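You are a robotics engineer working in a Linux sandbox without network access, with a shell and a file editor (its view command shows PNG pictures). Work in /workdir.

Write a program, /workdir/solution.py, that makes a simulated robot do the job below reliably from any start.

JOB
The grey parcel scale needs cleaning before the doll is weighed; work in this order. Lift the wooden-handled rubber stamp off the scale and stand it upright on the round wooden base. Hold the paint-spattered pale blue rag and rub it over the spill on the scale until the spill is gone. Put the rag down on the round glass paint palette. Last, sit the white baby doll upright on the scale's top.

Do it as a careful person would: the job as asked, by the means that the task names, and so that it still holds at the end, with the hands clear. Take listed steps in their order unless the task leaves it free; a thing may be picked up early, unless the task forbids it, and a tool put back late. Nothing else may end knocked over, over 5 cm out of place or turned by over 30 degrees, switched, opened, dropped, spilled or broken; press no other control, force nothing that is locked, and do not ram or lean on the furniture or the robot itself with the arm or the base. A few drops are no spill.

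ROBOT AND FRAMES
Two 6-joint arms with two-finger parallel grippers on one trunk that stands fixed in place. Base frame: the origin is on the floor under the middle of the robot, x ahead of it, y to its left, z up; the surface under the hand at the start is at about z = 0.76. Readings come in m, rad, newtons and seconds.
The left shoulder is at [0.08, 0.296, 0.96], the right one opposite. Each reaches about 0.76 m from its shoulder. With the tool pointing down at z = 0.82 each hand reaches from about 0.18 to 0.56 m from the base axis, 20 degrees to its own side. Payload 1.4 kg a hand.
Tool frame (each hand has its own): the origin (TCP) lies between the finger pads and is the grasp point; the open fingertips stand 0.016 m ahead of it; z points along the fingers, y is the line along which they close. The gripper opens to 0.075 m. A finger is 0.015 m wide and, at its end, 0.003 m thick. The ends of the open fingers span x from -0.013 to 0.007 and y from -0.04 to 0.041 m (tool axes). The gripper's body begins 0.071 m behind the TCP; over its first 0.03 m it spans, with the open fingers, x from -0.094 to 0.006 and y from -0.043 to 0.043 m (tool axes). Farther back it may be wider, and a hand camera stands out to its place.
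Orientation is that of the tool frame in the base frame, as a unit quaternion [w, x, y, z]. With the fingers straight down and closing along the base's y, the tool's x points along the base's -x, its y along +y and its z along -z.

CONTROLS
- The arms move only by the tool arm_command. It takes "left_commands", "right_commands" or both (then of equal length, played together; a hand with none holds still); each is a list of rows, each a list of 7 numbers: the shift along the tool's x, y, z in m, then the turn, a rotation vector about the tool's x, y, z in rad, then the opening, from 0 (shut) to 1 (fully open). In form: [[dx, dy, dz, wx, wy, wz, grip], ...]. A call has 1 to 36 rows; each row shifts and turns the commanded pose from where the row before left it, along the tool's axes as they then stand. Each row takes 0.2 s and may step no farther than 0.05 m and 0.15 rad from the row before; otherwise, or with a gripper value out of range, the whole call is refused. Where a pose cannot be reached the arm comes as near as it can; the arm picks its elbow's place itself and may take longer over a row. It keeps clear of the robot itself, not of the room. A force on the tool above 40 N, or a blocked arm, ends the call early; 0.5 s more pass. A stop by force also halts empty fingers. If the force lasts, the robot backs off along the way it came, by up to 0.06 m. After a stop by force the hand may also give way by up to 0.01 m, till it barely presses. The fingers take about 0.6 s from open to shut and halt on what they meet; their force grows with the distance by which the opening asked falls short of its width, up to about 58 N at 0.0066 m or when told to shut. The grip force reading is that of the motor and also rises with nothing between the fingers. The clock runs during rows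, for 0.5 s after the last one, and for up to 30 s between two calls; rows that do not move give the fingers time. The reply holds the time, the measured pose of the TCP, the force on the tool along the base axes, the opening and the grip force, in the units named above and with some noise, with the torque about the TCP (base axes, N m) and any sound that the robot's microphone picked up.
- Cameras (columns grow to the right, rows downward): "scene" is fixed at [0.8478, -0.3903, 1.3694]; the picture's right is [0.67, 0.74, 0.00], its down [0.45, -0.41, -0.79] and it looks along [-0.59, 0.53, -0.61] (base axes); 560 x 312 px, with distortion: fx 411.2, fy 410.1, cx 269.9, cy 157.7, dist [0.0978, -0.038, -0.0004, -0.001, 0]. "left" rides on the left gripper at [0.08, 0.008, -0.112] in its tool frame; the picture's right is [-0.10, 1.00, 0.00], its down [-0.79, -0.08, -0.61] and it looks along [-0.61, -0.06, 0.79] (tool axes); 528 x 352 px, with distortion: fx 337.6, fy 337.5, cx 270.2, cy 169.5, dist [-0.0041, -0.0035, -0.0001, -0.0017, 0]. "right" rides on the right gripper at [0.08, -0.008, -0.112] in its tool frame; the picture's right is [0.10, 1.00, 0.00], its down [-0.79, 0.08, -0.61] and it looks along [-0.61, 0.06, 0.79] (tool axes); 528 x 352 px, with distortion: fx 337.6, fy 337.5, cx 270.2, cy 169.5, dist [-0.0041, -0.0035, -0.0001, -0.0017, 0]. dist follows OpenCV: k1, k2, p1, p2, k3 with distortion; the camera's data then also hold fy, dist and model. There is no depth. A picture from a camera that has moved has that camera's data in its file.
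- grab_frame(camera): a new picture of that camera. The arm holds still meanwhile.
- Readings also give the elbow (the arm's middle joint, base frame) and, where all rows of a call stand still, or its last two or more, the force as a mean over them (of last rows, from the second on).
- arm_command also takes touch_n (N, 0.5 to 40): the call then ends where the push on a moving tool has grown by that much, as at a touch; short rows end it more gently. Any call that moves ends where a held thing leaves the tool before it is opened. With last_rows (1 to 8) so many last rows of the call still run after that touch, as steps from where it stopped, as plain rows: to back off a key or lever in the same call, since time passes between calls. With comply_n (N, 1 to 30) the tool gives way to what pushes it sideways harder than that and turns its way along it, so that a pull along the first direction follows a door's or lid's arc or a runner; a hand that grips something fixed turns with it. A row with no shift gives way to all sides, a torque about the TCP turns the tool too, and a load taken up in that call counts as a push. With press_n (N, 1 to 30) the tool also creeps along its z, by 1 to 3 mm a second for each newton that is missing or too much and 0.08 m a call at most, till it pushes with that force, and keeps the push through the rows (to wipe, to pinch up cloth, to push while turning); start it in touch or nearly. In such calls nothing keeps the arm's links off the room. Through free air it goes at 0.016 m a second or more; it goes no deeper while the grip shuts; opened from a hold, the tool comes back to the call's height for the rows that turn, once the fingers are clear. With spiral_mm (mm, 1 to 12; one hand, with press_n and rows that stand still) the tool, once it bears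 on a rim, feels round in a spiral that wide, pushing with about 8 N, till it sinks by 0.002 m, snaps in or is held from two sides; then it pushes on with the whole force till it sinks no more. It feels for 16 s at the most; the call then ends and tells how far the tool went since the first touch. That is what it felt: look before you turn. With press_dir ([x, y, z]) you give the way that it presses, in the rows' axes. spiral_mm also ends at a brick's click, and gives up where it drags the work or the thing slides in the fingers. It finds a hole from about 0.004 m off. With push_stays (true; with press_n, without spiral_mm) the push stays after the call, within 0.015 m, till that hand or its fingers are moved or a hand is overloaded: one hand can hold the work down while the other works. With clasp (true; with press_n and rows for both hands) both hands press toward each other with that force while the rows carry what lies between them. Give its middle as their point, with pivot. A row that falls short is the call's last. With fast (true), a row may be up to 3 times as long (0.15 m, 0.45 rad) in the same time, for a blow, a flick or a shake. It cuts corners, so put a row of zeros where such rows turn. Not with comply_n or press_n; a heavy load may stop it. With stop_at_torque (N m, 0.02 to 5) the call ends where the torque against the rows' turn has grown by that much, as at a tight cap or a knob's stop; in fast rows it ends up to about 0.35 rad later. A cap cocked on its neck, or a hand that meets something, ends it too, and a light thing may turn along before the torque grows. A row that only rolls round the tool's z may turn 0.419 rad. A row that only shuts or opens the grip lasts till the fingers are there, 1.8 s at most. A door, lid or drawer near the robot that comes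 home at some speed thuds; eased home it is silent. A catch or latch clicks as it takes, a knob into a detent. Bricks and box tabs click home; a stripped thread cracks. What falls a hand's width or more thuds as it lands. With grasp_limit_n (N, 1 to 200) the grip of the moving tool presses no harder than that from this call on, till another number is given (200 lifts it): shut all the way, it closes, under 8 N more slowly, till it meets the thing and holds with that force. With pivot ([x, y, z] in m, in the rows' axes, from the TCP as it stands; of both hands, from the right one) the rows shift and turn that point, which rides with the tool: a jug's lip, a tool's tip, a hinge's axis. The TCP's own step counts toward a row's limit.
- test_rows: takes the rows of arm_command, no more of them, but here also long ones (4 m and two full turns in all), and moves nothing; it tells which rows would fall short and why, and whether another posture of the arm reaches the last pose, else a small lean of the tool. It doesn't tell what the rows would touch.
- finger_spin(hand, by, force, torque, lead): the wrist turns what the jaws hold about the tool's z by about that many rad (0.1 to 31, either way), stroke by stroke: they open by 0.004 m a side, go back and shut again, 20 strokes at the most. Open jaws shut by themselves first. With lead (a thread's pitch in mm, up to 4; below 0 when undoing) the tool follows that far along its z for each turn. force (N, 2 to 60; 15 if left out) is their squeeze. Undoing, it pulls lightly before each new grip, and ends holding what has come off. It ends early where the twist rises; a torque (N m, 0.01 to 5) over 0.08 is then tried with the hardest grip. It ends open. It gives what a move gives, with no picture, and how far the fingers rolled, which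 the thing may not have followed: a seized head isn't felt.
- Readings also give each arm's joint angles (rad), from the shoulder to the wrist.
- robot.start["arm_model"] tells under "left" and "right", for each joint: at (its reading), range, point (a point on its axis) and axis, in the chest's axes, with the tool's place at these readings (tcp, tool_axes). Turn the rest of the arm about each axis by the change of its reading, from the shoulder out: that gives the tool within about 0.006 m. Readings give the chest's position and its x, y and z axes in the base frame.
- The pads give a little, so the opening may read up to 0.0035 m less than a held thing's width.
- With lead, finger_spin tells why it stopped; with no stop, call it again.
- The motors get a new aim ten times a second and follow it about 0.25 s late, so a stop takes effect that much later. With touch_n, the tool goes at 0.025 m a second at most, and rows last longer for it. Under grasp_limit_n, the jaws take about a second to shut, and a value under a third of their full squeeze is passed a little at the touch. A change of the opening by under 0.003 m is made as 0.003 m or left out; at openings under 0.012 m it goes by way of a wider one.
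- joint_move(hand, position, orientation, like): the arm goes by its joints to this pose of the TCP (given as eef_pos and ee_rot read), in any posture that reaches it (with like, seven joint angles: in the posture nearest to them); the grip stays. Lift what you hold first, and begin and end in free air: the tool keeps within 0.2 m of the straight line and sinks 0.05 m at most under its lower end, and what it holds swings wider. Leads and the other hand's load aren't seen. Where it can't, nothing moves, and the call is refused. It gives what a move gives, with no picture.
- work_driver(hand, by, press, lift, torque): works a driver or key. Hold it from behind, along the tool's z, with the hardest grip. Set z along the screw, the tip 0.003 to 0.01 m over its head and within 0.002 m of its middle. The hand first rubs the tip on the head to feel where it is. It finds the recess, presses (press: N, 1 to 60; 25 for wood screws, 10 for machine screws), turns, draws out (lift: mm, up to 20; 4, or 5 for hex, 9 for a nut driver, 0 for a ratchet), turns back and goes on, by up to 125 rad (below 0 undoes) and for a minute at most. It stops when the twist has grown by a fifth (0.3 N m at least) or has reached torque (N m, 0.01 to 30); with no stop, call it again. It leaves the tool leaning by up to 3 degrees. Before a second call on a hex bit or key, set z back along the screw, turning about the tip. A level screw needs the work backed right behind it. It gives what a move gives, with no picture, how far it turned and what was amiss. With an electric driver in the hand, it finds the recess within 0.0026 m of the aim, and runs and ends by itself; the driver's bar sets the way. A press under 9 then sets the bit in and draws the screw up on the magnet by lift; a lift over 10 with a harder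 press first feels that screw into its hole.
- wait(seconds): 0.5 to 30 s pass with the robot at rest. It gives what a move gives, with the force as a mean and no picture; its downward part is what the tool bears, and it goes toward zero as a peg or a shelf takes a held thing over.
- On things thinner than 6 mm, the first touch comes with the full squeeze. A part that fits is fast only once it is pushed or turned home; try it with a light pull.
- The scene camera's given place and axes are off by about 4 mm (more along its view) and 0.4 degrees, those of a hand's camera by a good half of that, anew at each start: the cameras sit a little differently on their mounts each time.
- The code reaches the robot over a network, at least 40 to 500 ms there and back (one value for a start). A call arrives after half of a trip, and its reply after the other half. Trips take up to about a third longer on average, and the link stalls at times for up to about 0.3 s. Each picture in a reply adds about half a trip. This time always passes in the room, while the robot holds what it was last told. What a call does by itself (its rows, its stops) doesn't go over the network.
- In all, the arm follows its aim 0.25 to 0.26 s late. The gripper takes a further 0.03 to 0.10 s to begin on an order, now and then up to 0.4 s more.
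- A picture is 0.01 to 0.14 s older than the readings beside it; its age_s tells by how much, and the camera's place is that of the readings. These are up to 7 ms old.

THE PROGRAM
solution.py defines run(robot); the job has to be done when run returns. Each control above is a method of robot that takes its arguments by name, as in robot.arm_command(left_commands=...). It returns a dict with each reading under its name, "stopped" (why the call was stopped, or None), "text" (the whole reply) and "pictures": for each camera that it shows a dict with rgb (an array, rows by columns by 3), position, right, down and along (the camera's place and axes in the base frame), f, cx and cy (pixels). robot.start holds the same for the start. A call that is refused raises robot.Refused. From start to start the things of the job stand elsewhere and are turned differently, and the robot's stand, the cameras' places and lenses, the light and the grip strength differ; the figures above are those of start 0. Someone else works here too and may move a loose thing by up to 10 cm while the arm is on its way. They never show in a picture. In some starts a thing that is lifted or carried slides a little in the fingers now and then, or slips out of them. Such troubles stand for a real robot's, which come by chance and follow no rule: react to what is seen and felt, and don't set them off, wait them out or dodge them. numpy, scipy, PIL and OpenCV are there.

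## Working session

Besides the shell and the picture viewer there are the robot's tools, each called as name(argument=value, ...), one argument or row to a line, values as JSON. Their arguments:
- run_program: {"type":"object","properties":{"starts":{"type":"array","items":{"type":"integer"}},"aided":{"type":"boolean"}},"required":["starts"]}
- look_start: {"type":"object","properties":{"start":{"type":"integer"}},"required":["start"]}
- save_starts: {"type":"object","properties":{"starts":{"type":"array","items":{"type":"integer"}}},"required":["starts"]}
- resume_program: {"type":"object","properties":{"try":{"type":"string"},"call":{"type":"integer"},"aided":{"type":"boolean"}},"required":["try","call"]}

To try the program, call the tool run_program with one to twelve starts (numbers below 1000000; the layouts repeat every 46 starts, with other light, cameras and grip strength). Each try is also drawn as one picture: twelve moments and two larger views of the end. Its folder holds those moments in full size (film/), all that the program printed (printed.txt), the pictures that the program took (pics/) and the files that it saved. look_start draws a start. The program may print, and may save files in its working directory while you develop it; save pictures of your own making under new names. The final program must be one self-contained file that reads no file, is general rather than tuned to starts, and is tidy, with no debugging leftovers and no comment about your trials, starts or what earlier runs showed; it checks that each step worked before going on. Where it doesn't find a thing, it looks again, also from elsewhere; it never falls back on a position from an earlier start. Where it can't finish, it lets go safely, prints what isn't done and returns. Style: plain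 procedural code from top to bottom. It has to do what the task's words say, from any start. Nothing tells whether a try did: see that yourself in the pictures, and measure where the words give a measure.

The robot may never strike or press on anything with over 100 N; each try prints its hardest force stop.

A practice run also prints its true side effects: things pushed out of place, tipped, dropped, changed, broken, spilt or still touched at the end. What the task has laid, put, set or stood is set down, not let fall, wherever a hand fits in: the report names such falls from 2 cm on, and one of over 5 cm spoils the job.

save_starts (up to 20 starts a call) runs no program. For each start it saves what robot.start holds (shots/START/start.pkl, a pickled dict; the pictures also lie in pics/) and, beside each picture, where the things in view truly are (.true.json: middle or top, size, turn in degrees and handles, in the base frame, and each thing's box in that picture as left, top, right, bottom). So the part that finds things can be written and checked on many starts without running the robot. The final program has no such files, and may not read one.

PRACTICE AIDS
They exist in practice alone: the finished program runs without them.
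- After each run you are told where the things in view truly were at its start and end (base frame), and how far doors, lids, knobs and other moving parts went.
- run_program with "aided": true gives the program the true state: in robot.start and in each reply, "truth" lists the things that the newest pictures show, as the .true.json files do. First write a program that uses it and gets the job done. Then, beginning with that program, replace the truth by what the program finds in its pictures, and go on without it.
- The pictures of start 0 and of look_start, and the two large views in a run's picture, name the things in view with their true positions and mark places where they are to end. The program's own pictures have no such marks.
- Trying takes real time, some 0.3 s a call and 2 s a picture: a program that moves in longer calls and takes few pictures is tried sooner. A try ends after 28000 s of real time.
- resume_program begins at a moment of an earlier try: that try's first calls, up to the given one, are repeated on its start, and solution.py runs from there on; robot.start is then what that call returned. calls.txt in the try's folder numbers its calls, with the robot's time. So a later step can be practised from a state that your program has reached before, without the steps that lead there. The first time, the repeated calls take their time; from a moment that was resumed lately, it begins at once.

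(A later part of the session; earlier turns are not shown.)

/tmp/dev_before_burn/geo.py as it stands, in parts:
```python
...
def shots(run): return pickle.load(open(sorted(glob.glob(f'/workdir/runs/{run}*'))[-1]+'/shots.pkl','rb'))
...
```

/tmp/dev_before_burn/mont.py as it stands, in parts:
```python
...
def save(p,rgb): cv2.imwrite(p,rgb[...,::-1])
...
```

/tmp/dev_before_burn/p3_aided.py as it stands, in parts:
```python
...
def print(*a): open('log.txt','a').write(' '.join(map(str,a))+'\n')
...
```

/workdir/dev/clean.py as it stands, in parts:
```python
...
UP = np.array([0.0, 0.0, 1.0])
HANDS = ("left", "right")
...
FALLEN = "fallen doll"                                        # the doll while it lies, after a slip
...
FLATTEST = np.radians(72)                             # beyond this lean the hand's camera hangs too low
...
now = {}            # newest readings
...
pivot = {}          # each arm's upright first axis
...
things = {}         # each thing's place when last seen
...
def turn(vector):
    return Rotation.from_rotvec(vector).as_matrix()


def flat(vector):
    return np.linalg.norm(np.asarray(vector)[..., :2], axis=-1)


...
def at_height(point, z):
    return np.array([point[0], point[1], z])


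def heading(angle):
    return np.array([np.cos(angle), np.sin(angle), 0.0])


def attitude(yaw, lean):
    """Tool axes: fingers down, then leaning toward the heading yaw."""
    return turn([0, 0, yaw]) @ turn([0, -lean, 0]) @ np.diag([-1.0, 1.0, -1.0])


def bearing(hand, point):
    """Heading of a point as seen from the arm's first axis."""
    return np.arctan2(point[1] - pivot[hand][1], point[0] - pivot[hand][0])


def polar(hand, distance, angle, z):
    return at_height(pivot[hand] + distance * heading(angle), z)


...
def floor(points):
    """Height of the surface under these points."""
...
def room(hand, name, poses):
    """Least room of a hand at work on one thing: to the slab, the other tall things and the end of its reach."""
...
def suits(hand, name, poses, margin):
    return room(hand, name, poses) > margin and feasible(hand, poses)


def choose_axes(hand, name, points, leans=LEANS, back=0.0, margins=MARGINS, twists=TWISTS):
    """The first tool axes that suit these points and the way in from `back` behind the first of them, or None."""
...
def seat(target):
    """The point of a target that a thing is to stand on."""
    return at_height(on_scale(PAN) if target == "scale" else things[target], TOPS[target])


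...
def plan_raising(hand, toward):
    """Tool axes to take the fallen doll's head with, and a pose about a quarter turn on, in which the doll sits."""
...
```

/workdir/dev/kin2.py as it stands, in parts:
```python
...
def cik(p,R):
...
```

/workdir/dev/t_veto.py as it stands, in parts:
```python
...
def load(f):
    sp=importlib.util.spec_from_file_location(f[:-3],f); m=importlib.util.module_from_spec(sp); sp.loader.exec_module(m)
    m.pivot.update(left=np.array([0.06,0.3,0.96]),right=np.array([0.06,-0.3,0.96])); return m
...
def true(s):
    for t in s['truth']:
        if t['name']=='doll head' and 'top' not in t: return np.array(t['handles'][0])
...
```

run_program(
  starts=[7020],
  aided=true,
)

```text
start 7020: the program ran to its end; ended at 246 s after 213 calls; force stops 0; side effects: none; picture: runs/060_start7020/film.png
truly, at the start (base frame, m): rubber stamp middle [0.342, 0.085, 0.817], turned 108.0 degrees; display base top [0.445, -0.134, 0.771], turned -94.0 degrees; paint rag middle [0.253, 0.308, 0.761], its own corners [[0.143, 0.401, 0.761], [0.158, 0.204, 0.761], [0.356, 0.218, 0.761], [0.341, 0.415, 0.761]], 100% lying open; glass lid palette middle [0.452, 0.292, 0.768], turned 178.0 degrees; baby doll middle [0.212, -0.187, 0.795], turned -23.0 degrees; parcel scale pan top [0.298, 0.07, 0.778], turned -90.0 degrees; doll head middle [0.212, -0.185, 0.86], turned to 0.0 degrees (shut 0.0, open 90.0); parcel scale middle [0.28, 0.07, 0.769], turned -90.0 degrees; doll left arm middle [0.187, -0.157, 0.805], turned to -0.0 degrees (shut 0.0, open 60.0); doll right arm middle [0.251, -0.184, 0.805], turned to -0.0 degrees (shut 0.0, open 60.0); doll left leg middle [0.2, -0.149, 0.771], turned to -0.0 degrees (shut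 0.0, open 80.0); doll right leg middle [0.247, -0.168, 0.771], turned to -0.0 degrees (shut 0.0, open 80.0); display base middle [0.445, -0.134, 0.766], turned -94.0 degrees; moss bag middle [0.529, 0.04, 0.77]; silicone finger cap middle [0.448, 0.457, 0.767], turned 161.0 degrees; silicone finger cap middle [0.5, 0.473, 0.767], turned -137.0 degrees
truly, at the end (base frame, m): rubber stamp middle [0.448, -0.138, 0.811], turned 29.0 degrees; display base top [0.445, -0.134, 0.771], turned -94.0 degrees; paint rag middle [0.44, 0.314, 0.787], its own corners [[0.407, 0.318, 0.773], [0.414, 0.276, 0.774], [0.498, 0.296, 0.776], [0.503, 0.3, 0.773]], 22% lying open; glass lid palette middle [0.452, 0.292, 0.768], turned 178.0 degrees; baby doll middle [0.298, 0.068, 0.813], turned -1.0 degrees; silicone finger cap middle [0.448, 0.457, 0.767], turned 161.0 degrees; silicone finger cap middle [0.5, 0.473, 0.767], turned -137.0 degrees; silicone finger cap middle [0.53, 0.551, 0.767], turned -161.0 degrees; doll head middle [0.298, 0.07, 0.878], turned to 0.0 degrees (shut 0.0, open 90.0); doll right arm middle [0.333, 0.085, 0.823], turned to -0.0 degrees (shut 0.0, open 60.0); doll right leg middle [0.324, 0.098, 0.789], turned to 0.0 degrees (shut 0.0, open 80.0); glue gun trigger middle [0.563, 0.599, 0.777], turned to -0.0 degrees (shut 0.0, open 17.0); parcel scale middle [0.28, 0.07, 0.769], turned -90.0 degrees; display base middle [0.445, -0.134, 0.766], turned -94.0 degrees; hot glue gun middle [0.579, 0.592, 0.777], turned -30.0 degrees
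truly, parts that move: doll head turns from 0 (shut) to 90 (open) degrees: 0 at the start, 0 to 0 on the way, 0 at the end; doll left arm turns from 0 (shut) to 60 (open) degrees: -0 at the start, -0 to -0 on the way, -0 at the end; doll right arm turns from 0 (shut) to 60 (open) degrees: -0 at the start, -0 to -0 on the way, -0 at the end; doll left leg turns from 0 (shut) to 80 (open) degrees: -0 at the start, -0 to -0 on the way, 0 at the end; doll right leg turns from 0 (shut) to 80 (open) degrees: -0 at the start, -0 to -0 on the way, 0 at the end; glue gun trigger turns from 0 (shut) to 17 (open) degrees: -0 at the start, -0 to -0 on the way, -0 at the end; parcel scale tare button slides from 0 (shut) to 2 (open) mm: -0 at the start, -0 to -0 on the way, -0 at the end
Done: find the things
Done: stand the stamp on the wooden base
Done: wipe the spill off the scale
Done: put the rag on the palette
Done: sit the doll on the scale
```

```bash
cd /workdir/runs/060_start7020; cut -c1-260 log.txt | grep -n "" | sed -n '/> stand_on right stamp/,/< stand_on/p;/> stand_on right doll/,$p'; grep -n wait calls.txt; grep -n wait ../059_start7020/calls.txt; grep -c wait ../059_*/calls.txt
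```

```text
25:  33.4 > stand_on right stamp base 0.025
26:  33.4  > find base right
27:  36.1   spot base #8 right [0.437, -0.144, 0.773, -0.065] r [0.81] other -0.02 shift [-30  32   1] err [ -8 -10   7] 0.2s
28:  37.2   spot base #9 right [0.438, -0.142, 0.773, 0.015] r [0.83] other -0.04 shift [1 2 1] err [-7 -8  7] 0.2s
29:  37.2  < find view 
30:  37.2  > find stamp right
31:  39.3   spot stamp #10 right [0.347, 0.085, 0.833, 0.0] r [1.0] other 0.32 shift [50 21 -6] err [ 5  0 -6] 0.5s
32:  40.6   spot stamp #11 right [0.344, 0.08, 0.838, -0.0] r [1.01] other None shift [-4 -4  5] err [ 2 -5 -1] 0.5s
33:  40.6  < find view 
34:  40.6  > plan_carry right stamp base
35:  40.6  < plan_carry (0.279,<(3, 3)>) tcp [0.271, -0.016, 0.975] op 0.075 0.1 Fz -2.8
36:  40.6  > grasp right stamp <(3, 3)>
37:  43.4   spot stamp #12 right [0.343, 0.08, 0.839, -0.0] r [1.0] other None shift [-1 -1  2] err [ 1 -5  0] 0.5s
38:  45.1   spot stamp #13 right [0.342, 0.08, 0.839, -0.0] r [1.03] other None shift [0 1 0] err [ 0 -5  0] 0.6s
39:  48.0   spot stamp #14 right [0.34, 0.081, 0.841, -0.0] r [0.97] other None shift [-3  0  2] err [-2 -4  2] 0.8s
40:  51.9   spot stamp #15 right [0.341, 0.083, 0.843, -0.0] r [0.92] other None shift [1 2 2] err [-1 -2  4] 0.7s
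41:  55.0  < grasp True tcp [0.337, 0.078, 0.841] op 0.0304 30.0 Fz 0.6 rubber stamp:[0.343, 0.085, 0.817] tilt 0 baby doll:[0.212, -0.187, 0.795] tilt 0
42:  55.0  > carry_over right base 0.279 [-0.007, -0.002, 0.003]
43:  56.8   > look_past_load right base 0.279 0.861
44:  61.3    STOP right stamp None ['stopped in row 5 (right hand): the held thing left the tool; the commanded pose is now the measured one'] [0.327, -0.001, 0.867] 0.0
45:  61.3   < look_past_load False tcp [0.327, -0.001, 0.867] op 0.0 0.0 Fz -0.4
46:  61.3  < carry_over False tcp [0.327, -0.001, 0.867] op 0.0 0.0 Fz -0.4 rubber stamp:[0.336, 0.033, 0.817] tilt 0 baby doll:[0.212, -0.187, 0.795] tilt 0
47:  61.3  > stands_on right stamp base 0.025
48:  61.3   > find base right
49:  64.4    spot base #16 right [0.438, -0.143, 0.773, -0.056] r [0.82] other -0.01 shift [ 0 -1  0] err [-7 -9  7] 0.2s
50:  64.4   < find view 
51:  64.4   MISS stamp #16 right  r [0] other 0.23 shift None err None 0.5s
52:  64.4  < stands_on False tcp [0.36, -0.176, 0.976] op 0.075 0.0 Fz -3.5
53:  64.4  > find base right
54:  66.0   spot base #17 right [0.438, -0.142, 0.774, -0.032] r [0.83] other -0.04 shift [0 1 0] err [-7 -8  8] 0.2s
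55:  66.0  < find view 
56:  66.0  > find stamp right
57:  67.7   spot stamp #18 right [0.336, 0.028, 0.839, -0.0] r [0.98] other 0.36 shift [10 29 -4] err [ 0 -5  0] 0.5s
58:  67.7  < find view 
59:  67.7  > plan_carry right stamp base
60:  67.7  < plan_carry (0.000,<(3, 3)>) tcp [0.272, -0.061, 0.978] op 0.075 0.1 Fz 0.7
61:  67.7  > grasp right stamp <(3, 3)>
62:  70.6   spot stamp #19 right [0.337, 0.028, 0.845, 0.0] r [0.8] other None shift [1 1 6] err [ 1 -5  6] 0.6s
63:  72.5   spot stamp #20 right [0.337, 0.031, 0.84, 0.0] r [0.97] other None shift [ 0  3 -5] err [ 1 -2  1] 0.5s
64:  73.9   spot stamp #21 right [0.337, 0.031, 0.84, 0.0] r [1.0] other None shift [0 0 1] err [ 1 -2  1] 0.5s
65:  75.9   spot stamp #22 right [0.337, 0.03, 0.842, -0.0] r [0.98] other None shift [ 0 -1  2] err [ 1 -3  3] 0.5s
66:  78.9  < grasp True tcp [0.337, 0.027, 0.835] op 0.03 30.0 Fz 0.7 rubber stamp:[0.337, 0.033, 0.817] tilt 0 baby doll:[0.212, -0.187, 0.795] tilt 0
67:  78.9  > carry_over right base 0.000 [0.001, -0.001, -0.003]
68:  80.8   > look_past_load right base 0.000 0.861
69:  83.2    spot base #23 right [0.442, -0.138, 0.785, 0.078] r [0.9] other 0.67 shift [ 4  4 11] err [-3 -4 19] 0.2s
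70:  83.2    > has_moved base
71:  83.2     spot base #24 scene [0.467, -0.176, 0.772, -0.066] r [0.92] other 0.26 shift [ 29 -33  -2] err [ 22 -42   6] 0.2s
72:  83.2    < has_moved False 
73:  83.2   < look_past_load True tcp [0.294, -0.094, 0.865] op 0.03 29.8 Fz -0.5
74:  87.0   > has_moved base
75:  87.0    spot base #25 scene [0.467, -0.174, 0.772, 0.192] r [0.71] other 0.18 shift [ 29 -32  -2] err [ 22 -40   6] 0.2s
76:  87.0   < has_moved False 
77:  87.0  < carry_over True tcp [0.438, -0.143, 0.861] op 0.03 30.3 Fz 0.1 rubber stamp:[0.446, -0.139, 0.845] tilt 2 baby doll:[0.212, -0.187, 0.795] tilt 0
78:  87.0  > set_down right
79:  87.0   > feel_down right 0.801
80:  98.8   < feel_down True tcp [0.441, -0.143, 0.826] op 0.03 30.5 Fz 7.3
81: 102.5  < set_down None tcp [0.438, -0.144, 0.881] op 0.075 0.0 Fz -2.5 rubber stamp:[0.448, -0.138, 0.811] tilt 0 baby doll:[0.212, -0.187, 0.795] tilt 0
82: 102.5  > stands_on right stamp base 0.025
83: 102.5   > find base right
84: 104.8    spot base #26 right [0.438, -0.143, 0.775, 0.012] r [0.68] other 0.01 shift [1 0 2] err [-7 -9  9] 0.2s
85: 104.8   < find view 
86: 104.8   spot stamp #26 right [0.448, -0.142, 0.827, -0.0] r [0.97] other 0.4 shift [7 1 0] err [ 0 -4 -6] 0.4s
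87: 104.8  < stands_on True tcp [0.362, -0.174, 0.978] op 0.075 0.1 Fz 2.9
88: 104.8 < stand_on True tcp [0.362, -0.174, 0.978] op 0.075 0.1 Fz 2.9
137: 203.2 > stand_on right doll scale 0.035
138: 203.2  > find scale right
139: 206.7   spot scale #39 right [0.281, 0.064, 0.779, 0.008] r [0.84] other 0.16 shift [ 0  2 -1] err [ 1 -6 10] 0.4s
140: 206.7  < find view 
141: 206.7  > find doll right
142: 209.1   spot doll #40 right [0.213, -0.19, 0.854, -0.0] r [0.71] other None shift [ 0 -1  0] err [ 1 -5 -6] 0.6s
143: 209.1  < find view 
144: 209.1  > plan_carry right doll scale
145: 209.1  < plan_carry (0.140,<(3, 3)>) tcp [0.185, -0.208, 0.976] op 0.075 0.1 Fz 0.7
146: 209.1  > grasp right doll <(3, 3)>
147: 211.1   spot doll #41 right [0.213, -0.189, 0.855, 0.0] r [0.71] other None shift [0 1 0] err [ 1 -4 -5] 0.5s
148: 213.0   spot doll #42 right [0.213, -0.188, 0.856, 0.0] r [0.66] other None shift [0 1 1] err [ 1 -3 -4] 0.6s
149: 215.1   spot doll #43 right [0.213, -0.188, 0.858, 0.0] r [0.72] other None shift [-1  1  2] err [ 1 -3 -2] 0.8s
150: 217.8  < grasp True tcp [0.21, -0.19, 0.851] op 0.054 28.8 Fz -0.4 rubber stamp:[0.448, -0.138, 0.811] tilt 0 baby doll:[0.212, -0.188, 0.796] tilt 1
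151: 217.8  > carry_over right scale 0.140 [-0.003, -0.0, -0.003]
152: 219.5   > look_past_load right scale 0.140 0.900
153: 221.3    spot scale #44 right [0.275, 0.068, 0.776, 0.006] r [0.69] other 0.17 shift [-6  4 -2] err [-5 -2  7] 0.4s
154: 221.3    > has_moved scale
155: 221.3     MISS scale #45 scene  r [0] other 0.28 shift None err None 0.4s
156: 221.3    < has_moved False 
157: 221.3   < look_past_load True tcp [0.262, -0.1, 0.901] op 0.054 29.0 Fz -1.9
158: 225.6   > has_moved scale
159: 225.6    MISS scale #46 scene  r [0] other 0.23 shift None err None 0.4s
160: 225.6   < has_moved False 
161: 225.6  < carry_over True tcp [0.297, 0.065, 0.902] op 0.054 28.8 Fz 0.7 rubber stamp:[0.448, -0.138, 0.811] tilt 0 baby doll:[0.299, 0.067, 0.844] tilt 1
162: 225.6  > set_down right
163: 225.6   > feel_down right 0.840
164: 235.4   < feel_down True tcp [0.297, 0.065, 0.871] op 0.054 29.1 Fz 8.3
165: 238.9  < set_down None tcp [0.29, 0.056, 0.929] op 0.075 0.1 Fz -3.4 rubber stamp:[0.448, -0.138, 0.811] tilt 0 baby doll:[0.298, 0.068, 0.813] tilt 0
166: 238.9  > stands_on right doll scale 0.035
167: 238.9   > find scale right
168: 241.1    spot scale #47 right [0.279, 0.064, 0.778, 0.011] r [0.71] other 0.14 shift [-2  0  0] err [-1 -6  9] 0.4s
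169: 241.1   < find view 
170: 241.1   spot doll #47 right [0.299, 0.066, 0.878, -0.0] r [0.83] other 0.13 shift [2 1 7] err [ 1 -4  0] 0.4s
171: 241.1  < stands_on True tcp [0.233, -0.015, 0.977] op 0.075 0.0 Fz 0.6
172: 241.1 < stand_on True tcp [0.233, -0.015, 0.977] op 0.075 0.0 Fz 0.6
173: 245.5 END
52:52 61.3 s wait
163:163 196.2 s wait
../059_start7000/calls.txt:0
../059_start7004/calls.txt:0
../059_start7008/calls.txt:0
../059_start7012/calls.txt:0
../059_start7016/calls.txt:0
../059_start7020/calls.txt:1
../059_start7024/calls.txt:0
../059_start7028/calls.txt:0
../059_start7032/calls.txt:0
../059_start7036/calls.txt:0
../059_start7040/calls.txt:0
../059_start7044/calls.txt:0
```

```bash
cd /workdir/runs/059_start7020; python - <<'E'
from PIL import Image,ImageDraw
import json
names=['203_right','206_right','209_right','212_right','215_right','217_right','247_right','251_right','254_right','257_right','260_right','263_right','266_right','270_left','273_left','275_left']
W=Image.new('RGB',(396*4,264*4))
for k,n in enumerate(names):
    im=Image.open(f'pics/{n}.png').convert('RGB').resize((396,264)); d=ImageDraw.Draw(im); j=json.load(open(f'pics/{n}.json')); d.text((4,4),n+str([round(x,3) for x in j['position']]),fill=(255,255,0)); W.paste(im,(k%4*396,k//4*264))
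W.save('/workdir/dev/m1.png')
E
cat /workdir/dev/t_plan.py /workdir/dev/t_plan2.py /workdir/dev/t_cover.py; cat /workdir/dev/kin2.py | head -60
```

```text
import os; os.environ['OMP_NUM_THREADS']='1'
import kin2, multiprocessing as mp
exec(open('clean.py').read())
pivot.update(left=np.array([0.06,0.3,0.96]),right=np.array([0.06,-0.3,0.96]))
now.update(left_opening=0.075,right_opening=0.075)
def feasible(hand,poses): return all(kin2.cik(p-pivot[hand],R)[1]>0.02 for p,R in poses)
def plan(hand,head,toward,goals,lams,cap,twists):
    for lean,way,goal in itertools.product(np.radians(lams),(-1,1),goals):
        axes=attitude(toward+(way<0)*np.pi,way*lean)
        if suits(hand,FALLEN,[(p,axes) for p in (head-0.095*axes[:,2],head,head+0.1*UP)],0.003):
            if choose_axes(hand,FALLEN,[goal,goal+0.05*UP],[way*max(lean-np.pi/2,-cap)],0.07,[0.003],twists) is not None: return round(np.degrees(lean))*way+0.1*way
def job(k):
    rng=np.random.default_rng(k)
    head=np.array([rng.uniform(0.2,0.45),rng.uniform(-0.3,0.25),0.792]); toward=rng.uniform(-np.pi,np.pi)
    if (head+0.09*heading(toward))[0]<0.18: return None
    own=at_height(head+0.04*heading(toward),0.86); sc=np.array([rng.uniform(0.3,0.45),rng.uniform(0.02,0.17),0.878]); first=np.array([rng.uniform(0.23,0.39),rng.uniform(-0.29,0),0.86])
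    T=TWISTS+FAR_TWISTS; out=[]
    for goals,lams in (([own,sc],[40,30,20]),([own,sc],[40,30,20,10,0]),([own,sc,first],[40,30,20,10,0]),([sc],[40,30,20,10,0])):
        out.append([plan(h,head,toward,goals,lams,np.radians(72),T) or 0 for h in ('right','left')])
    return out
with mp.Pool() as P: R=np.array([r for r in P.map(job,range(300)) if r])
for i in range(R.shape[1]): print(i,'right',(R[:,i,0]!=0).mean().round(2),'left',(R[:,i,1]!=0).mean().round(2),'either',(R[:,i]!=0).any(1).mean().round(2),np.unique(R[:,i,0],return_counts=True))
src=open('t_plan.py').read(); exec(src[:src.index('def job')])
head=np.array([0.256,-0.215,0.792]); T=TWISTS+FAR_TWISTS
for g in ([0.256,-0.215],[0.284,-0.187],[0.305,-0.17],[0.33,-0.14],[0.378,-0.167],[0.347,-0.085],[0.3,0.0],[0.3,0.1],[0.3,0.17]):
    g=np.array([*g,0.86]); print(g,round(flat(g-pivot['right']),2),[plan(h,head,0.785,[g],[30,40,20,10,0],np.radians(72),T) for h in ('right','left')])
for lean in (-72,-60,-50,50,60,72):
    print(lean,[ (r,[t for t in T+(2.4,-2.4) if t>=0 and feasible('right',[(polar('right',r,0.6,z)-b*attitude(0.6+t,np.radians(lean))[:,2],attitude(0.6+t,np.radians(lean))) for z,b in((0.87,0),(0.92,0),(0.87,0.07))])]) for r in (0.2,0.25,0.3,0.35,0.4,0.45,0.5,0.55)])
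from kin2 import *
UP=np.array([0,0,1.]); hd=lambda a: np.array([np.cos(a),np.sin(a),0])
def ok(p,R,mg=0.06): return cik(p,R)[1]>mg
print('T1: feasible leans toward the body (deg) by flip 0 / flip pi')
for r in (0.18,0.24,0.3,0.36,0.42,0.48,0.54):
    row=[]
    for phi in range(0,181,30):
        t=np.radians(phi); lv=np.cross(UP,hd(t)); H=np.array([r,0,0.795-0.96]); c=[]
        for flip in (0,np.pi):
            g=[l for l in range(-40,61,5) if all(ok(H+s,R) for R in [rv(-np.radians(l)*lv)@tool(t+flip,0)] for s in (0,-0.095*R[:,2],0.1*UP))]
            c.append(f"{g[0]}..{g[-1]}" if g else '-')
        row.append(f"{phi}:"+'/'.join(c))
    print(r,*row)
print('T2: yaws feasible, flip pi (natural) / flip 0 (rolled over)')
for r in (0.25,0.3,0.35,0.42,0.48,0.54,0.6):
    row=[]
    for a in (45,55,65,75,85):
        c=[]
        for roll in (0,np.pi):
            g=[y for y in range(0,181,10) if all(ok(np.array([r,0,z-0.96]),tool(np.radians(y),np.radians(a))@rv([0,0,roll])) for z in (0.86,0.91))]
            c.append(f"{g[0]}..{g[-1]}" if g else '-')
        row.append(f"{a}:"+'/'.join(c))
    print(r,*row)
from kin import *
m=load(3146)['arm_model']['right']
P=np.array(m['point']); AT=np.array(m['at']); RG=np.array(m['range'])[[0,1,3,4,5,6]]
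L1=np.linalg.norm(P[3]-P[1]); L2=np.linalg.norm(P[4]-P[3])
def rad(p): return np.hypot(p[0]-0.06,p[1]+0.3)
a1=np.arctan2(rad(P[3])-rad(P[1]),P[3][2]-P[1][2]); a2=np.arctan2(rad(P[4])-rad(P[3]),P[4][2]-P[3][2])
O2=a1-AT[1]; O3=(a2-a1)-AT[3]; O4=(np.pi-a2)-AT[4]
def cik(p,R):
    "p relative to the pivot (z from the shoulder); joints, and least margin"
    W=p+R@np.array([-0.044,0,-0.166]); j1=np.arctan2(W[1],W[0]); Q=rv([0,0,-j1])@R; z=Q[:,2]
    j5=np.arcsin(np.clip(z[1],-1,1)); pit=np.arctan2(z[0],z[2])%(2*np.pi)
    d=np.array([np.sin(pit),0,np.cos(pit)]); xn=np.array([np.cos(pit),0,-np.sin(pit)]); yn=np.cross(z,xn)
    roll=np.arctan2(Q[:,0]@yn,Q[:,0]@xn)
    w=np.array([np.hypot(W[0],W[1])-0.02,0,W[2]])-0.074*d; D=np.linalg.norm(w)
    c=(D*D-L1*L1-L2*L2)/(2*L1*L2)
    if abs(c)>1: return None,-1
    e=np.arccos(c); s=np.arctan2(w[0],w[2])-np.arctan2(L2*np.sin(e),L1+L2*np.cos(e))
    q=np.array([j1,s-O2,e-O3,pit-s-e-O4,np.pi/2+j5,roll])
    mg=np.minimum(q-RG[:,0],RG[:,1]-q); return q,min(mg.min(),(0.5-D)*10)
if __name__=='__main__':
    print(L1,L2,O2,O3,O4)
    rng=np.random.default_rng(0)
    for k in range(5):
        q=np.array([rng.uniform(-1,1),rng.uniform(0,1),0,rng.uniform(1,2),rng.uniform(-1,1),rng.uniform(0.6,2.5),rng.uniform(-2,2)])
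        p,R,_,_=fk(m,q); print(q[[0,1,3,4,5,6]].round(2),cik(p-(0.06,-0.3,0.96),R)[0].round(2))
```

View /workdir/dev/m1.png

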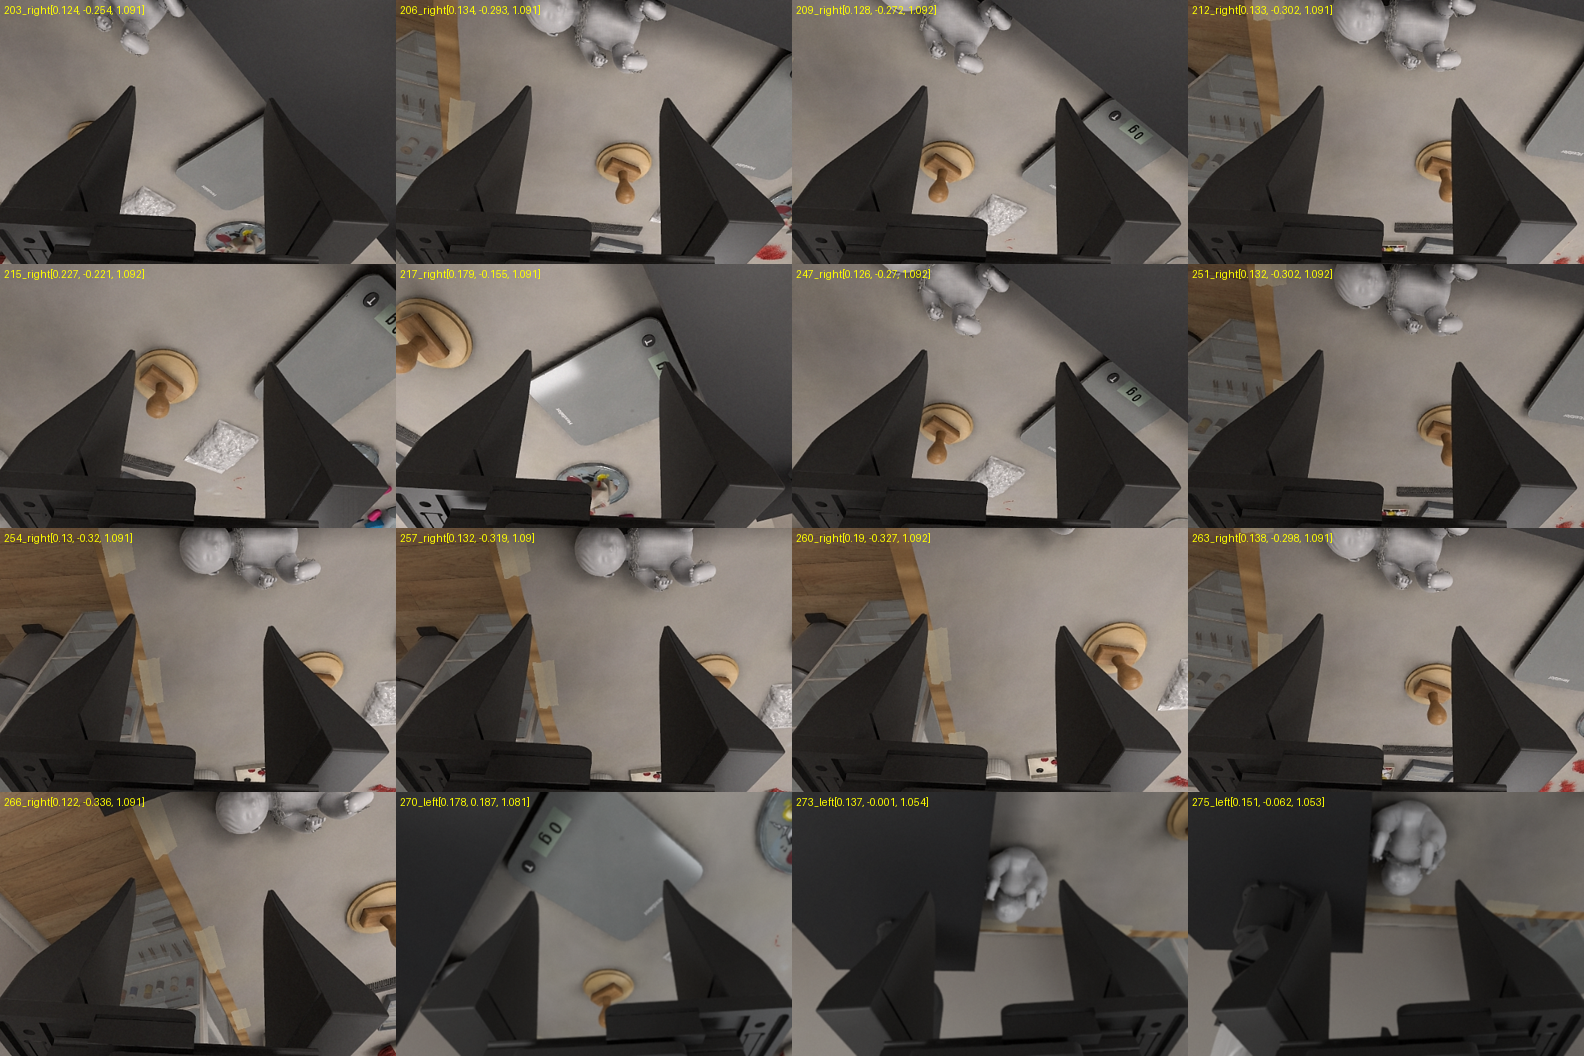

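```bash
cd /workdir/dev; cat > t_plan3.py <<'E'
import os; os.environ['OMP_NUM_THREADS']='1'
import kin2, multiprocessing as mp, re, glob, sys
exec(open('clean.py').read())
pivot.update(left=np.array([0.06,0.3,0.96]),right=np.array([0.06,-0.3,0.96]))
now.update(left_opening=0.075,right_opening=0.075)
def feasible(hand,poses): return all(kin2.cik(p-pivot[hand],R)[1]>0.02 for p,R in poses)
def setup(head,scale,base):
    things.clear(); things.update({'scale':np.array([*scale,0.778,0]),'base':np.array([*base,0.772,0]),'stamp':np.array([*base,0.833,0])})
    things[FALLEN]=np.array([*head,0,0]); things[FALLEN][2]=floor(things[FALLEN][:3])+0.032
if __name__=='__main__':
    setup((0.213,-0.314),(0.28,0.07),(0.445,-0.134))
    for h in HANDS:
        print(h,plan_raising(h,np.pi/2))
        head=things[FALLEN][:3]
        for roll in (0,0.15,0.26,0.35):
          for way in (-1,1):
            row=[]
            for lean in np.radians([40,30,20,10,0]):
                axes=turn(roll*heading(np.pi/2))@attitude(np.pi/2+(way>0)*np.pi,way*lean)
                P=[(p,axes) for p in (head-0.095*axes[:,2],head,head+0.1*UP)]
                row.append((round(room(h,FALLEN,P)*1e3),feasible(h,P)))
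            print(h,roll,way,row)
E
python t_plan3.py; grep -n "slab\|SLAB" *.py | grep -v "clean.py\|b_motion\|d_job" | head -20; grep -h "DROP" ../runs/*/log.txt | cut -c1-200 | grep doll | head -60
```

```text
left None
left 0 -1 [(-10, False), (-10, False), (-14, False), (-54, False), (-96, False)]
left 0 1 [(-17, False), (-58, False), (-99, False), (-139, False), (-178, False)]
left 0.15 -1 [(-3, False), (-2, False), (-23, False), (-64, False), (-107, False)]
left 0.15 1 [(-26, False), (-67, False), (-108, False), (-148, False), (-188, False)]
left 0.26 -1 [(2, False), (4, False), (-30, False), (-71, False), (-118, False)]
left 0.26 1 [(-33, False), (-74, False), (-115, False), (-154, False), (-198, False)]
left 0.35 -1 [(5, False), (4, False), (-36, False), (-76, False), (-127, False)]
left 0.35 1 [(-39, False), (-80, False), (-120, False), (-160, False), (-206, False)]
right None
right 0 -1 [(-10, True), (-10, True), (-9, True), (-10, True), (-10, True)]
right 0 1 [(-10, False), (-10, False), (-9, True), (-10, True), (-10, True)]
right 0.15 -1 [(-3, True), (-2, True), (-2, True), (-1, True), (-1, True)]
right 0.15 1 [(-3, False), (-2, True), (-2, True), (-1, True), (-1, True)]
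right 0.26 -1 [(2, True), (4, True), (5, True), (5, True), (5, True)]
right 0.26 1 [(2, False), (4, True), (5, True), (5, True), (5, True)]
right 0.35 -1 [(5, True), (8, True), (10, True), (10, True), (9, True)]
right 0.35 1 [(7, False), (9, True), (10, True), (10, True), (9, True)]
a_head.py:56:SLAB_FRONT, SLAB_TOP = 0.16, 0.855                    # of the slab that carries the arms
 121.5 DROP doll 0 [0.3, 0.058, 0.914] ball [0.188, -0.038, 0.796] body [0.244, -0.008, 0.788] tilt 84 axis [0.875, 0.469, -0.125]
 140.9 DROP doll 0 [0.406, 0.123, 0.927] ball [0.374, 0.079, 0.878] body [0.375, 0.081, 0.813] tilt 0 axis [0.015, 0.031, -0.999]
 172.2 DROP doll 1 [0.425, 0.153, 0.949] ball [0.415, 0.126, 0.878] body [0.416, 0.127, 0.813] tilt 0 axis [0.015, 0.015, -1.0]
  83.2 DROP doll 0 [0.309, 0.053, 0.917] ball [0.302, 0.012, 0.878] body [0.304, 0.011, 0.813] tilt 0 axis [0.031, -0.015, -0.999]
 103.3 DROP doll 1 [0.306, 0.089, 0.934] ball [0.305, 0.056, 0.878] body [0.306, 0.055, 0.813] tilt 0 axis [0.015, -0.015, -1.0]
 124.2 DROP doll 2 [0.295, 0.086, 0.961] ball [0.449, 0.152, 0.788] body [0.411, 0.1, 0.797] tilt 98 axis [-0.584, -0.8, 0.138]
  85.6 DROP doll 0 [0.354, 0.102, 0.932] ball [0.364, 0.053, 0.878] body [0.364, 0.055, 0.813] tilt 0 axis [0.0, 0.031, -1.0]
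 121.5 DROP doll 1 [0.347, 0.142, 0.939] ball [0.358, 0.086, 0.878] body [0.357, 0.088, 0.813] tilt 0 axis [-0.015, 0.031, -0.999]
 143.2 DROP doll 2 [0.338, 0.146, 0.961] ball [0.353, 0.268, 0.789] body [0.334, 0.207, 0.802] tilt 102 axis [-0.291, -0.936, 0.199]
 175.9 DROP doll 0 [0.424, -0.021, 0.918] ball [0.391, -0.178, 0.795] body [0.389, -0.114, 0.786] tilt 84 axis [-0.031, 0.99, -0.139]
 161.2 DROP doll 0 [0.306, -0.037, 0.915] ball [0.3, -0.061, 0.86] body [0.302, -0.061, 0.795] tilt 0 axis [0.031, 0.0, -1.0]
 196.0 DROP doll 2 [0.297, 0.05, 0.93] ball [0.384, 0.137, 0.811] body [0.352, 0.081, 0.805] tilt 86 axis [-0.494, -0.865, -0.093]
 190.4   DROP doll (array([ 0.261, -0.063,  0.875]), array([ 0.25 , -0.039,  0.816]), 23)
 143.2   DROP doll (array([ 0.413, -0.024,  0.793]), array([ 0.35 , -0.016,  0.785]), 84)
 199.6   DROP doll (array([0.27 , 0.006, 0.822]), array([ 0.314, -0.032,  0.793]), 64)
 167.1   DROP doll (array([ 0.457, -0.163,  0.793]), array([ 0.432, -0.104,  0.787]), 86)
 208.6   DROP doll (array([ 0.281, -0.003,  0.878]), array([ 0.282, -0.002,  0.813]), 0)
 137.4   DROP doll (array([ 0.259, -0.093,  0.86 ]), array([ 0.257, -0.093,  0.795]), 0)
 285.1   DROP doll (array([0.448, 0.026, 0.795]), array([0.388, 0.004, 0.786]), 84)
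 190.9   DROP doll (array([ 0.303, -0.064,  0.879]), array([ 0.323, -0.097,  0.827]), 34)
 142.8   DROP doll (array([ 0.343, -0.042,  0.795]), array([ 0.293, -0.082,  0.785]), 83)
 149.5   DROP doll (array([ 0.263, -0.075,  0.86 ]), array([ 0.265, -0.075,  0.795]), 0)
 160.0   DROP doll (array([ 0.303, -0.013,  0.86 ]), array([ 0.303, -0.011,  0.795]), 0)
```

```bash
cd /workdir/dev; cat > t_plan4.py <<'E'
from t_plan3 import *
import t_plan3 as T
L=[]
for f in sorted(glob.glob('/workdir/runs/*/shots.pkl')):
    pass
import pickle
def layouts():
    out=[]
    for d in sorted(glob.glob('/workdir/shots/*')):
        try:
            import json
            t=json.load(open(glob.glob(d+'/**/*scene*.true.json',recursive=True)[0]))
        except Exception as e: continue
        t=t if isinstance(t,list) else t.get('things',t)
        g=lambda n:next((np.array(x['centre'][:2]) for x in t if x['name']==n and 'top' not in x),None)
        r=[g('baby doll'),g('parcel scale'),g('display base')]
        if all(x is not None for x in r): out.append(r)
    return out
LAY=layouts()
def plan(hand,toward,rolls,skews,extra):
    head=things[FALLEN][:3]; body=head+0.04*heading(toward)
    goals=[p+0.1*UP for p in (seat('scale'),at_height(body,floor(body)))]
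    if extra: goals+=[at_height(p,floor(p)+0.1) for p in [polar(hand,r,bearing(hand,head),0) for r in (0.3,0.4)]]
    for skew,roll,lean,way,goal in itertools.product(skews,rolls,np.radians([30,40,20,10,0]),(-1,1),goals):
        axes=turn(roll*heading(toward))@attitude(toward+skew+(way>0)*np.pi,way*lean)
        if suits(hand,FALLEN,[(p,axes) for p in (head-0.095*axes[:,2],head,head+0.1*UP)],0.003):
            if choose_axes(hand,FALLEN,[goal,goal+0.05*UP],[-way*min(np.pi/2-lean,FLATTEST)],0.07,[0.003],np.linspace(-2.1,2.1,15)) is not None: return 1
    return 0
def job(k):
    rng=np.random.default_rng(k); doll,scale,base=LAY[rng.integers(len(LAY))]
    t=max(0,rng.uniform(-0.3,1)); start=np.array([max(doll[0],0.255),doll[1]]) if t else doll
    drop=start+t*(scale+(0.018,0)-start); toward=rng.uniform(-np.pi,np.pi)
    head=drop-rng.uniform(0.09,0.14)*heading(toward)[:2]
    if head[0]<0.188 or flat(head-base)<0.06: return None
    setup(head,scale,base)
    R=(0,0.26,-0.26)
    return [[plan(h,toward,*a) for h in ('right','left')] for a in (((0,),(0,),0),(R,(0,),0),(R,(0,),1),(R,(0,0.35,-0.35),1))],head,toward,base,scale
if __name__=='__main__':
    print(len(LAY))
    with mp.Pool(2) as P: res=[r for r in P.map(job,range(240)) if r]
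    R=np.array([r[0] for r in res]); print(len(R))
    for i in range(R.shape[1]): print(i,'right',R[:,i,0].mean().round(2),'left',R[:,i,1].mean().round(2),'either',R[:,i].any(1).mean().round(3))
    for r in res:
        if not np.any(r[0][1]): print(np.array(r[0]).any(1).astype(int),r[1].round(3),round(np.degrees(r[2])),'base',r[3],'scale',r[4])
E
time timeout 570 python t_plan4.py
```

```text
164
210
0 right 0.95 left 0.82 either 0.981
1 right 0.98 left 0.91 either 0.986
2 right 0.98 left 0.91 either 0.986
3 right 1.0 left 0.94 either 1.0
[0 0 0 1] [ 0.197 -0.212] 62 base [ 0.459 -0.21 ] scale [0.33 0.07]
[0 0 0 1] [0.21 0.01] -90 base [ 0.545 -0.071] scale [0.28 0.12]
[0 0 0 1] [ 0.197 -0.341] 52 base [ 0.496 -0.093] scale [0.28 0.12]
real	0m3.164s
user	0m5.345s
sys	0m0.095s
```

```bash
cd /workdir/runs; for d in *; do n=$(grep -c " wait" $d/calls.txt 2>/dev/null); [ "${n:-0}" -gt 0 ] && echo "$d $n $(grep -h 'STOP.*held thing' $d/log.txt 2>/dev/null | awk '{print $4}' | tr '\n' ' ') $(grep -c DROP $d/log.txt 2>/dev/null) | $(grep -h 'Not done' $d/printed.txt | head -1)"; done; ls | wc -l; grep -h "DROP.*stamp" */log.txt | cut -c1-170 | awk '{for(i=1;i<=NF;i++) if($i=="tilt") print $(i+1)}' | sort -n | uniq -c
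```

```text
002_start0 1   | 
012_start46006 2  2 | 
012_start4604 2  2 | 
012_start462 2  2 | 
012_start470 1  1 | Not done: wipe the spill off the scale
012_start9205 2  2 | 
012_start923 2  2 | 
013_start470 1 doll  0 | 
015_start2300 2  2 | 
015_start2302 5  5 | 
015_start2303 4  4 | 
015_start2305 4  4 | 
015_start2307 5  5 | 
015_start2310 6  6 | 
016_start2303 8  0 | 
017_start2307 8  0 | 
018_start2303 7  0 | 
019_start2307 8 doll  0 | 
020_start2303 6  0 | 
021_start2303 5 doll  0 | 
022_start2302 5  0 | 
023_start2307 5  0 | 
024_start2346 2  2 | 
024_start2348 2  2 | 
024_start2350 3 doll doll  2 | 
024_start2353 3 doll  2 | 
024_start2357 2  2 | 
024_start2360 3 doll  2 | 
025_start2393 2  2 | 
025_start2395 2  2 | 
025_start2398 2  2 | 
025_start2402 2  2 | 
025_start2405 2  2 | 
027_start2445 1 rag  0 | Not done: wipe the spill off the scale
027_start2447 1 rag  0 | Not done: wipe the spill off the scale
031_start29 1   | 
032_start29 1  0 | 
036_start40 2   | 
046_start3146 1 doll  0 | Not done: sit the doll on the scale
047_start3146 1  0 | 
048_start3146 1  0 | 
049_start3146 1  0 | 
050_start3000 1  1 | 
050_start3001 1  1 | 
050_start3002 1  1 | 
050_start3003 1  1 | 
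050_start3004 1  1 | 
050_start3005 1  1 | 
051_start3005 1  1 | 
051_start3006 4  4 | 
051_start3007 2  2 | 
051_start3009 2 doll  1 | 
059_start7020 1   | Not done: sit the doll on the scale
060_start7020 1 stamp  0 | 
259
     10 0
      1 78
      3 89
```

```bash
cd /workdir/runs; grep "DROP.*stamp" */log.txt | cut -c1-220; cat ../dev/f_dropdata.py; cat ../dev/f_top.py; cat ../dev/f_tp.py; cat ../dev/mont.py; python - <<'E'
import json,glob
t=json.load(open(glob.glob('/workdir/shots/0/**/*scene*.true.json',recursive=True)[0]))
for x in t:
    if 'stamp' in x['name'] or 'base' in x['name']: print(x)
E
```

```text
015_start2300/log.txt:  70.4 DROP stamp 0 [0.509, -0.032, 0.881] ball [0.448, 0.084, 0.776] body [0.451, 0.063, 0.776] tilt 89 axis [0.141, -0.99, 0.0]
015_start2302/log.txt:  54.7 DROP stamp 0 [0.581, -0.039, 0.886] ball [0.568, 0.007, 0.821] body [0.568, 0.007, 0.799] tilt 0 axis [0.0, 0.0, -1.0]
015_start2302/log.txt:  85.3 DROP stamp 1 [0.485, -0.06, 0.883] ball [0.523, -0.027, 0.821] body [0.523, -0.027, 0.799] tilt 0 axis [0.0, 0.0, -1.0]
015_start2302/log.txt: 111.1 DROP stamp 2 [0.439, -0.096, 0.896] ball [0.42, -0.009, 0.776] body [0.434, -0.026, 0.776] tilt 89 axis [0.636, -0.772, 0.0]
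015_start2303/log.txt:  52.2 DROP stamp 0 [0.418, -0.087, 0.87] ball [0.464, -0.009, 0.776] body [0.444, -0.018, 0.776] tilt 89 axis [-0.912, -0.41, 0.0]
015_start2305/log.txt:  51.3 DROP stamp 0 [0.53, 0.005, 0.883] ball [0.558, 0.019, 0.787] body [0.537, 0.021, 0.782] tilt 78 axis [-0.969, 0.092, -0.231]
015_start2307/log.txt:  61.1 DROP stamp 0 [0.556, -0.156, 0.861] ball [0.531, -0.105, 0.821] body [0.531, -0.105, 0.799] tilt 0 axis [0.0, 0.0, -1.0]
015_start2307/log.txt:  89.7 DROP stamp 1 [0.487, -0.139, 0.908] ball [0.503, -0.117, 0.821] body [0.503, -0.117, 0.799] tilt 0 axis [0.0, 0.0, -1.0]
015_start2307/log.txt: 121.2 DROP stamp 2 [0.5, -0.141, 0.92] ball [0.506, -0.119, 0.821] body [0.506, -0.119, 0.799] tilt 0 axis [0.0, 0.0, -1.0]
015_start2307/log.txt: 146.2 DROP stamp 3 [0.501, -0.133, 0.922] ball [0.498, -0.117, 0.821] body [0.498, -0.117, 0.799] tilt 0 axis [0.0, 0.0, -1.0]
015_start2310/log.txt:  59.0 DROP stamp 0 [0.466, -0.071, 0.874] ball [0.445, -0.013, 0.821] body [0.445, -0.013, 0.799] tilt 0 axis [0.0, 0.0, -1.0]
015_start2310/log.txt:  85.8 DROP stamp 1 [0.332, -0.144, 0.881] ball [0.356, -0.098, 0.821] body [0.356, -0.098, 0.799] tilt 0 axis [0.0, 0.0, -1.0]
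015_start2310/log.txt: 109.3 DROP stamp 2 [0.332, -0.142, 0.915] ball [0.352, -0.097, 0.821] body [0.352, -0.097, 0.799] tilt 0 axis [0.0, 0.0, -1.0]
015_start2310/log.txt: 136.3 DROP stamp 3 [0.337, -0.145, 0.914] ball [0.356, -0.101, 0.821] body [0.356, -0.101, 0.799] tilt 0 axis [0.0, 0.0, -1.0]
024_start2346/log.txt:  55.9   DROP stamp (array([0.47 , 0.087, 0.788]), array([0.471, 0.065, 0.783]), 77)
024_start2348/log.txt:  57.1   DROP stamp (array([ 0.542, -0.01 ,  0.821]), array([ 0.542, -0.01 ,  0.799]), 0)
024_start2350/log.txt:  65.2   DROP stamp (array([0.412, 0.034, 0.839]), array([0.412, 0.034, 0.817]), 0)
024_start2353/log.txt:  64.6   DROP stamp (array([ 0.543, -0.09 ,  0.821]), array([ 0.543, -0.09 ,  0.799]), 0)
024_start2357/log.txt:  55.6   DROP stamp (array([0.372, 0.014, 0.793]), array([0.39 , 0.003, 0.786]), 71)
024_start2360/log.txt:  54.4   DROP stamp (array([0.435, 0.034, 0.821]), array([0.435, 0.034, 0.799]), 0)
025_start2393/log.txt:  70.2   DROP stamp (array([0.486, 0.122, 0.793]), array([0.465, 0.119, 0.792]), 88)
025_start2395/log.txt:  62.5   DROP stamp (array([ 0.337, -0.086,  0.776]), array([ 0.358, -0.08 ,  0.776]), 89)
025_start2398/log.txt:  59.4   DROP stamp (array([0.41 , 0.018, 0.821]), array([0.41 , 0.018, 0.799]), 0)
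025_start2402/log.txt:  56.3   DROP stamp (array([ 0.492, -0.108,  0.788]), array([ 0.483, -0.088,  0.783]), 77)
025_start2405/log.txt:  60.7   DROP stamp (array([0.505, 0.072, 0.798]), array([0.486, 0.065, 0.789]), 66)

_rub=rub; _lay=lay_rag; DROPS=[]
def dropdata(hand,point):
    travel(hand,at_height(point,0.96),attitude(bearing(hand,point),0.1))
    held.pop(hand); set_grip(hand,1.0); now.update(robot.wait(seconds=1.5))
    STACK.append('heap'); p=pose(hand)[0]; things['rag']=np.append(at_height(p,0.762),0); look_at(hand,p); look_at(hand,p,back=0.07); look('scene'); STACK.pop()
    T=_true('rag'); log('DROPPED',_fmt(p),_fmt(T))
    for _ in range(3):
        axes=choose_axes(hand,'rag',[at_height(T,floor(T)+0.015),at_height(T,0.92)]); grip[hand]=0.8
        travel(hand,at_height(T,0.88),axes); STACK.append('heapnear'); look(hand); STACK.pop()
        move(hand,at_height(T,floor(T)+0.05),axes,within=0.005); feel_down(hand,0.75,force=10); set_grip(hand,0.0,grasp_limit_n=200)
        if fills_grip(hand,'rag'): held[hand]='rag'
        move(hand,at_height(T,0.95)); log('REPICK',held,now[hand+'_opening'],now[hand+'_finger_force'])
        if hand in held: return
        let_go(hand)
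def where():
    k=int(abs(robot.start['pictures']['scene']['position'][0])*1e4)%3; s=things['scale'][:3]; p=things['palette'][:3]
    return [s+(0.0,0.17,0),s+(0.02,0.02,0),(s+p)/2][k],[(s+p)/2+(-0.04,0.06,0),p+(-0.1,0.02,0),s+(0.03,0.08,0)][k]
def rub(hand,*a):
    if not DROPS: DROPS.append(1); dropdata(hand,where()[0])
    return _rub(hand,*a)
def lay_rag(hand):
    dropdata(hand,where()[1]); return _lay(hand)

TN[FALLEN]='doll head'
def topple(hand,rng):
    name,target='doll','scale'
    for k in range(4):
        if not (find(target,hand) and find(name,hand)): return False
        lean,axes=plan_carry(hand,name,target)
        if axes is None or not grasp(hand,name,axes): let_go(hand); continue
        p=pose(hand)[0]; height=0.905
        move(hand,[max(p[0],0.255),p[1],height],step=0.012,within=0.005)
        goal=at_height(seat(target),height); start=pose(hand)
        for _ in range(20):
            mid=start[0]+rng.uniform(0.1,0.9)*(goal-start[0]); ax=turn(0.75*heading(rng.uniform(0,6.28)))@attitude(bearing(hand,mid),lean)
            if feasible(hand,[(mid,ax),(mid-0.07*ax[:,2],ax)]) and ax[2,2]<-0.45: break
        move(hand,mid,ax); held.pop(hand); set_grip(hand,1.0); now.update(robot.wait(seconds=1.5)); p=pose(hand)[0]; let_go(hand)
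        move(hand,at_height(p,0.975),attitude(bearing(hand,p),0.3))
        things[name]=np.append(at_height(p,things[name][2]),0); look_at(hand,p); look('scene')
        b=LAST['baby doll',False]; ball=np.array(LAST['doll head',False]['centre']); ax=np.array(b['centre'])-ball
        log('DROP',k,_fmt(p),'ball',_fmt(ball),'tilt',b.get('tilt'),'toward',round(np.arctan2(ax[1],ax[0]),2))
        if b.get('tilt')>30: return True
def job(r):
    global robot
    robot=r; now.update(r.start); rng=np.random.default_rng(int(abs(r.start['pictures']['scene']['position'][0])*1e4))
    for hand in HANDS:
        grip[hand]=1.0; pivot[hand]=at_height(robot.start["arm_model"][hand]["point"][0], now["chest position"][2])
    prepare(); stand_on('right','stamp','base',0.025); topple('right',rng); log('SEATED',seat_doll()); clear_hand('right'); clear_hand('left')
    look('scene'); b=LAST['baby doll',False]; log('FINAL',b['centre'],b.get('tilt'),seat('scale').round(3))
_run=job

def info(name):
    if name=='doll': b=LAST['baby doll',False]; return np.array(LAST['doll head',False]['centre']),np.array(b['centre']),b.get('tilt')
    b=LAST['rubber stamp',False]; return np.array(b['handles'][0]),np.array(b['centre']),b.get('tilt')
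DONE=set(); RNG=[None]
_lpl=look_past_load
def look_past_load(hand,target,lean,height):
    name=held[hand]
    if name in DONE: return _lpl(hand,target,lean,height)
    DONE.add(name); rng=RNG[0]; p=pose(hand)[0]
    mid=at_height(p+rng.uniform(0.35,0.7)*(seat(target)-p),height); ax=attitude(bearing(hand,mid),lean)
    carry_to(hand,mid,ax)
    for _ in range(20):
        t=turn(0.75*heading(rng.uniform(0,6.28)))@ax
        if t[2,2]<-0.6 and suits(hand,name,[(mid-0.005*UP,t)]): break
    move(hand,mid-0.005*UP,t); set_grip(hand,1.0); now.update(robot.wait(seconds=1.5)); held.pop(hand,None)
    things[name]=np.append(at_height(mid,things[name][2]),0); look('scene'); log('DROP',name,info(name))
    return False
def job(r):
    global robot
    robot=r; now.update(r.start); DONE.clear(); RNG[0]=np.random.default_rng(int(abs(r.start['pictures']['scene']['position'][0])*1e4))
    for hand in HANDS:
        grip[hand]=1.0; pivot[hand]=at_height(robot.start["arm_model"][hand]["point"][0], now["chest position"][2])
    prepare()
    for name,target,tol in (('stamp','base',0.025),('doll','scale',0.035)):
        ok=stand_on('right',name,target,tol); park('right'); look('scene'); log('FINAL',name,ok,info(name))
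    clear_hands()
_run=job
import sys, pickle, numpy as np, cv2
def montage(imgs, cols, scale=1.0, labels=None):
    ims=[cv2.resize(i,None,fx=scale,fy=scale,interpolation=cv2.INTER_CUBIC if scale>1 else cv2.INTER_AREA) for i in imgs]
    h=max(i.shape[0] for i in ims); w=max(i.shape[1] for i in ims)
    rows=(len(ims)+cols-1)//cols
    out=np.zeros((rows*h,cols*w,3),np.uint8)
    for k,i in enumerate(ims):
        i=i.copy()
        if labels: cv2.putText(i,str(labels[k]),(4,16),0,0.55,(255,255,0),2)
        out[k//cols*h:k//cols*h+i.shape[0],k%cols*w:k%cols*w+i.shape[1]]=i
    return out
def save(p,rgb): cv2.imwrite(p,rgb[...,::-1])
def load(s): return pickle.load(open(f'/workdir/shots/{s}/start.pkl','rb'))
if __name__=='__main__':
    cam=sys.argv[1]; ss=[int(a) for a in sys.argv[3:]]
    save(sys.argv[2],montage([load(s)['pictures'][cam]['rgb'] for s in ss],3,1,ss))Traceback (most recent call last):
  File "<stdin>", line 4, in <module>
TypeError: string indices must be integers, not 'str'
```

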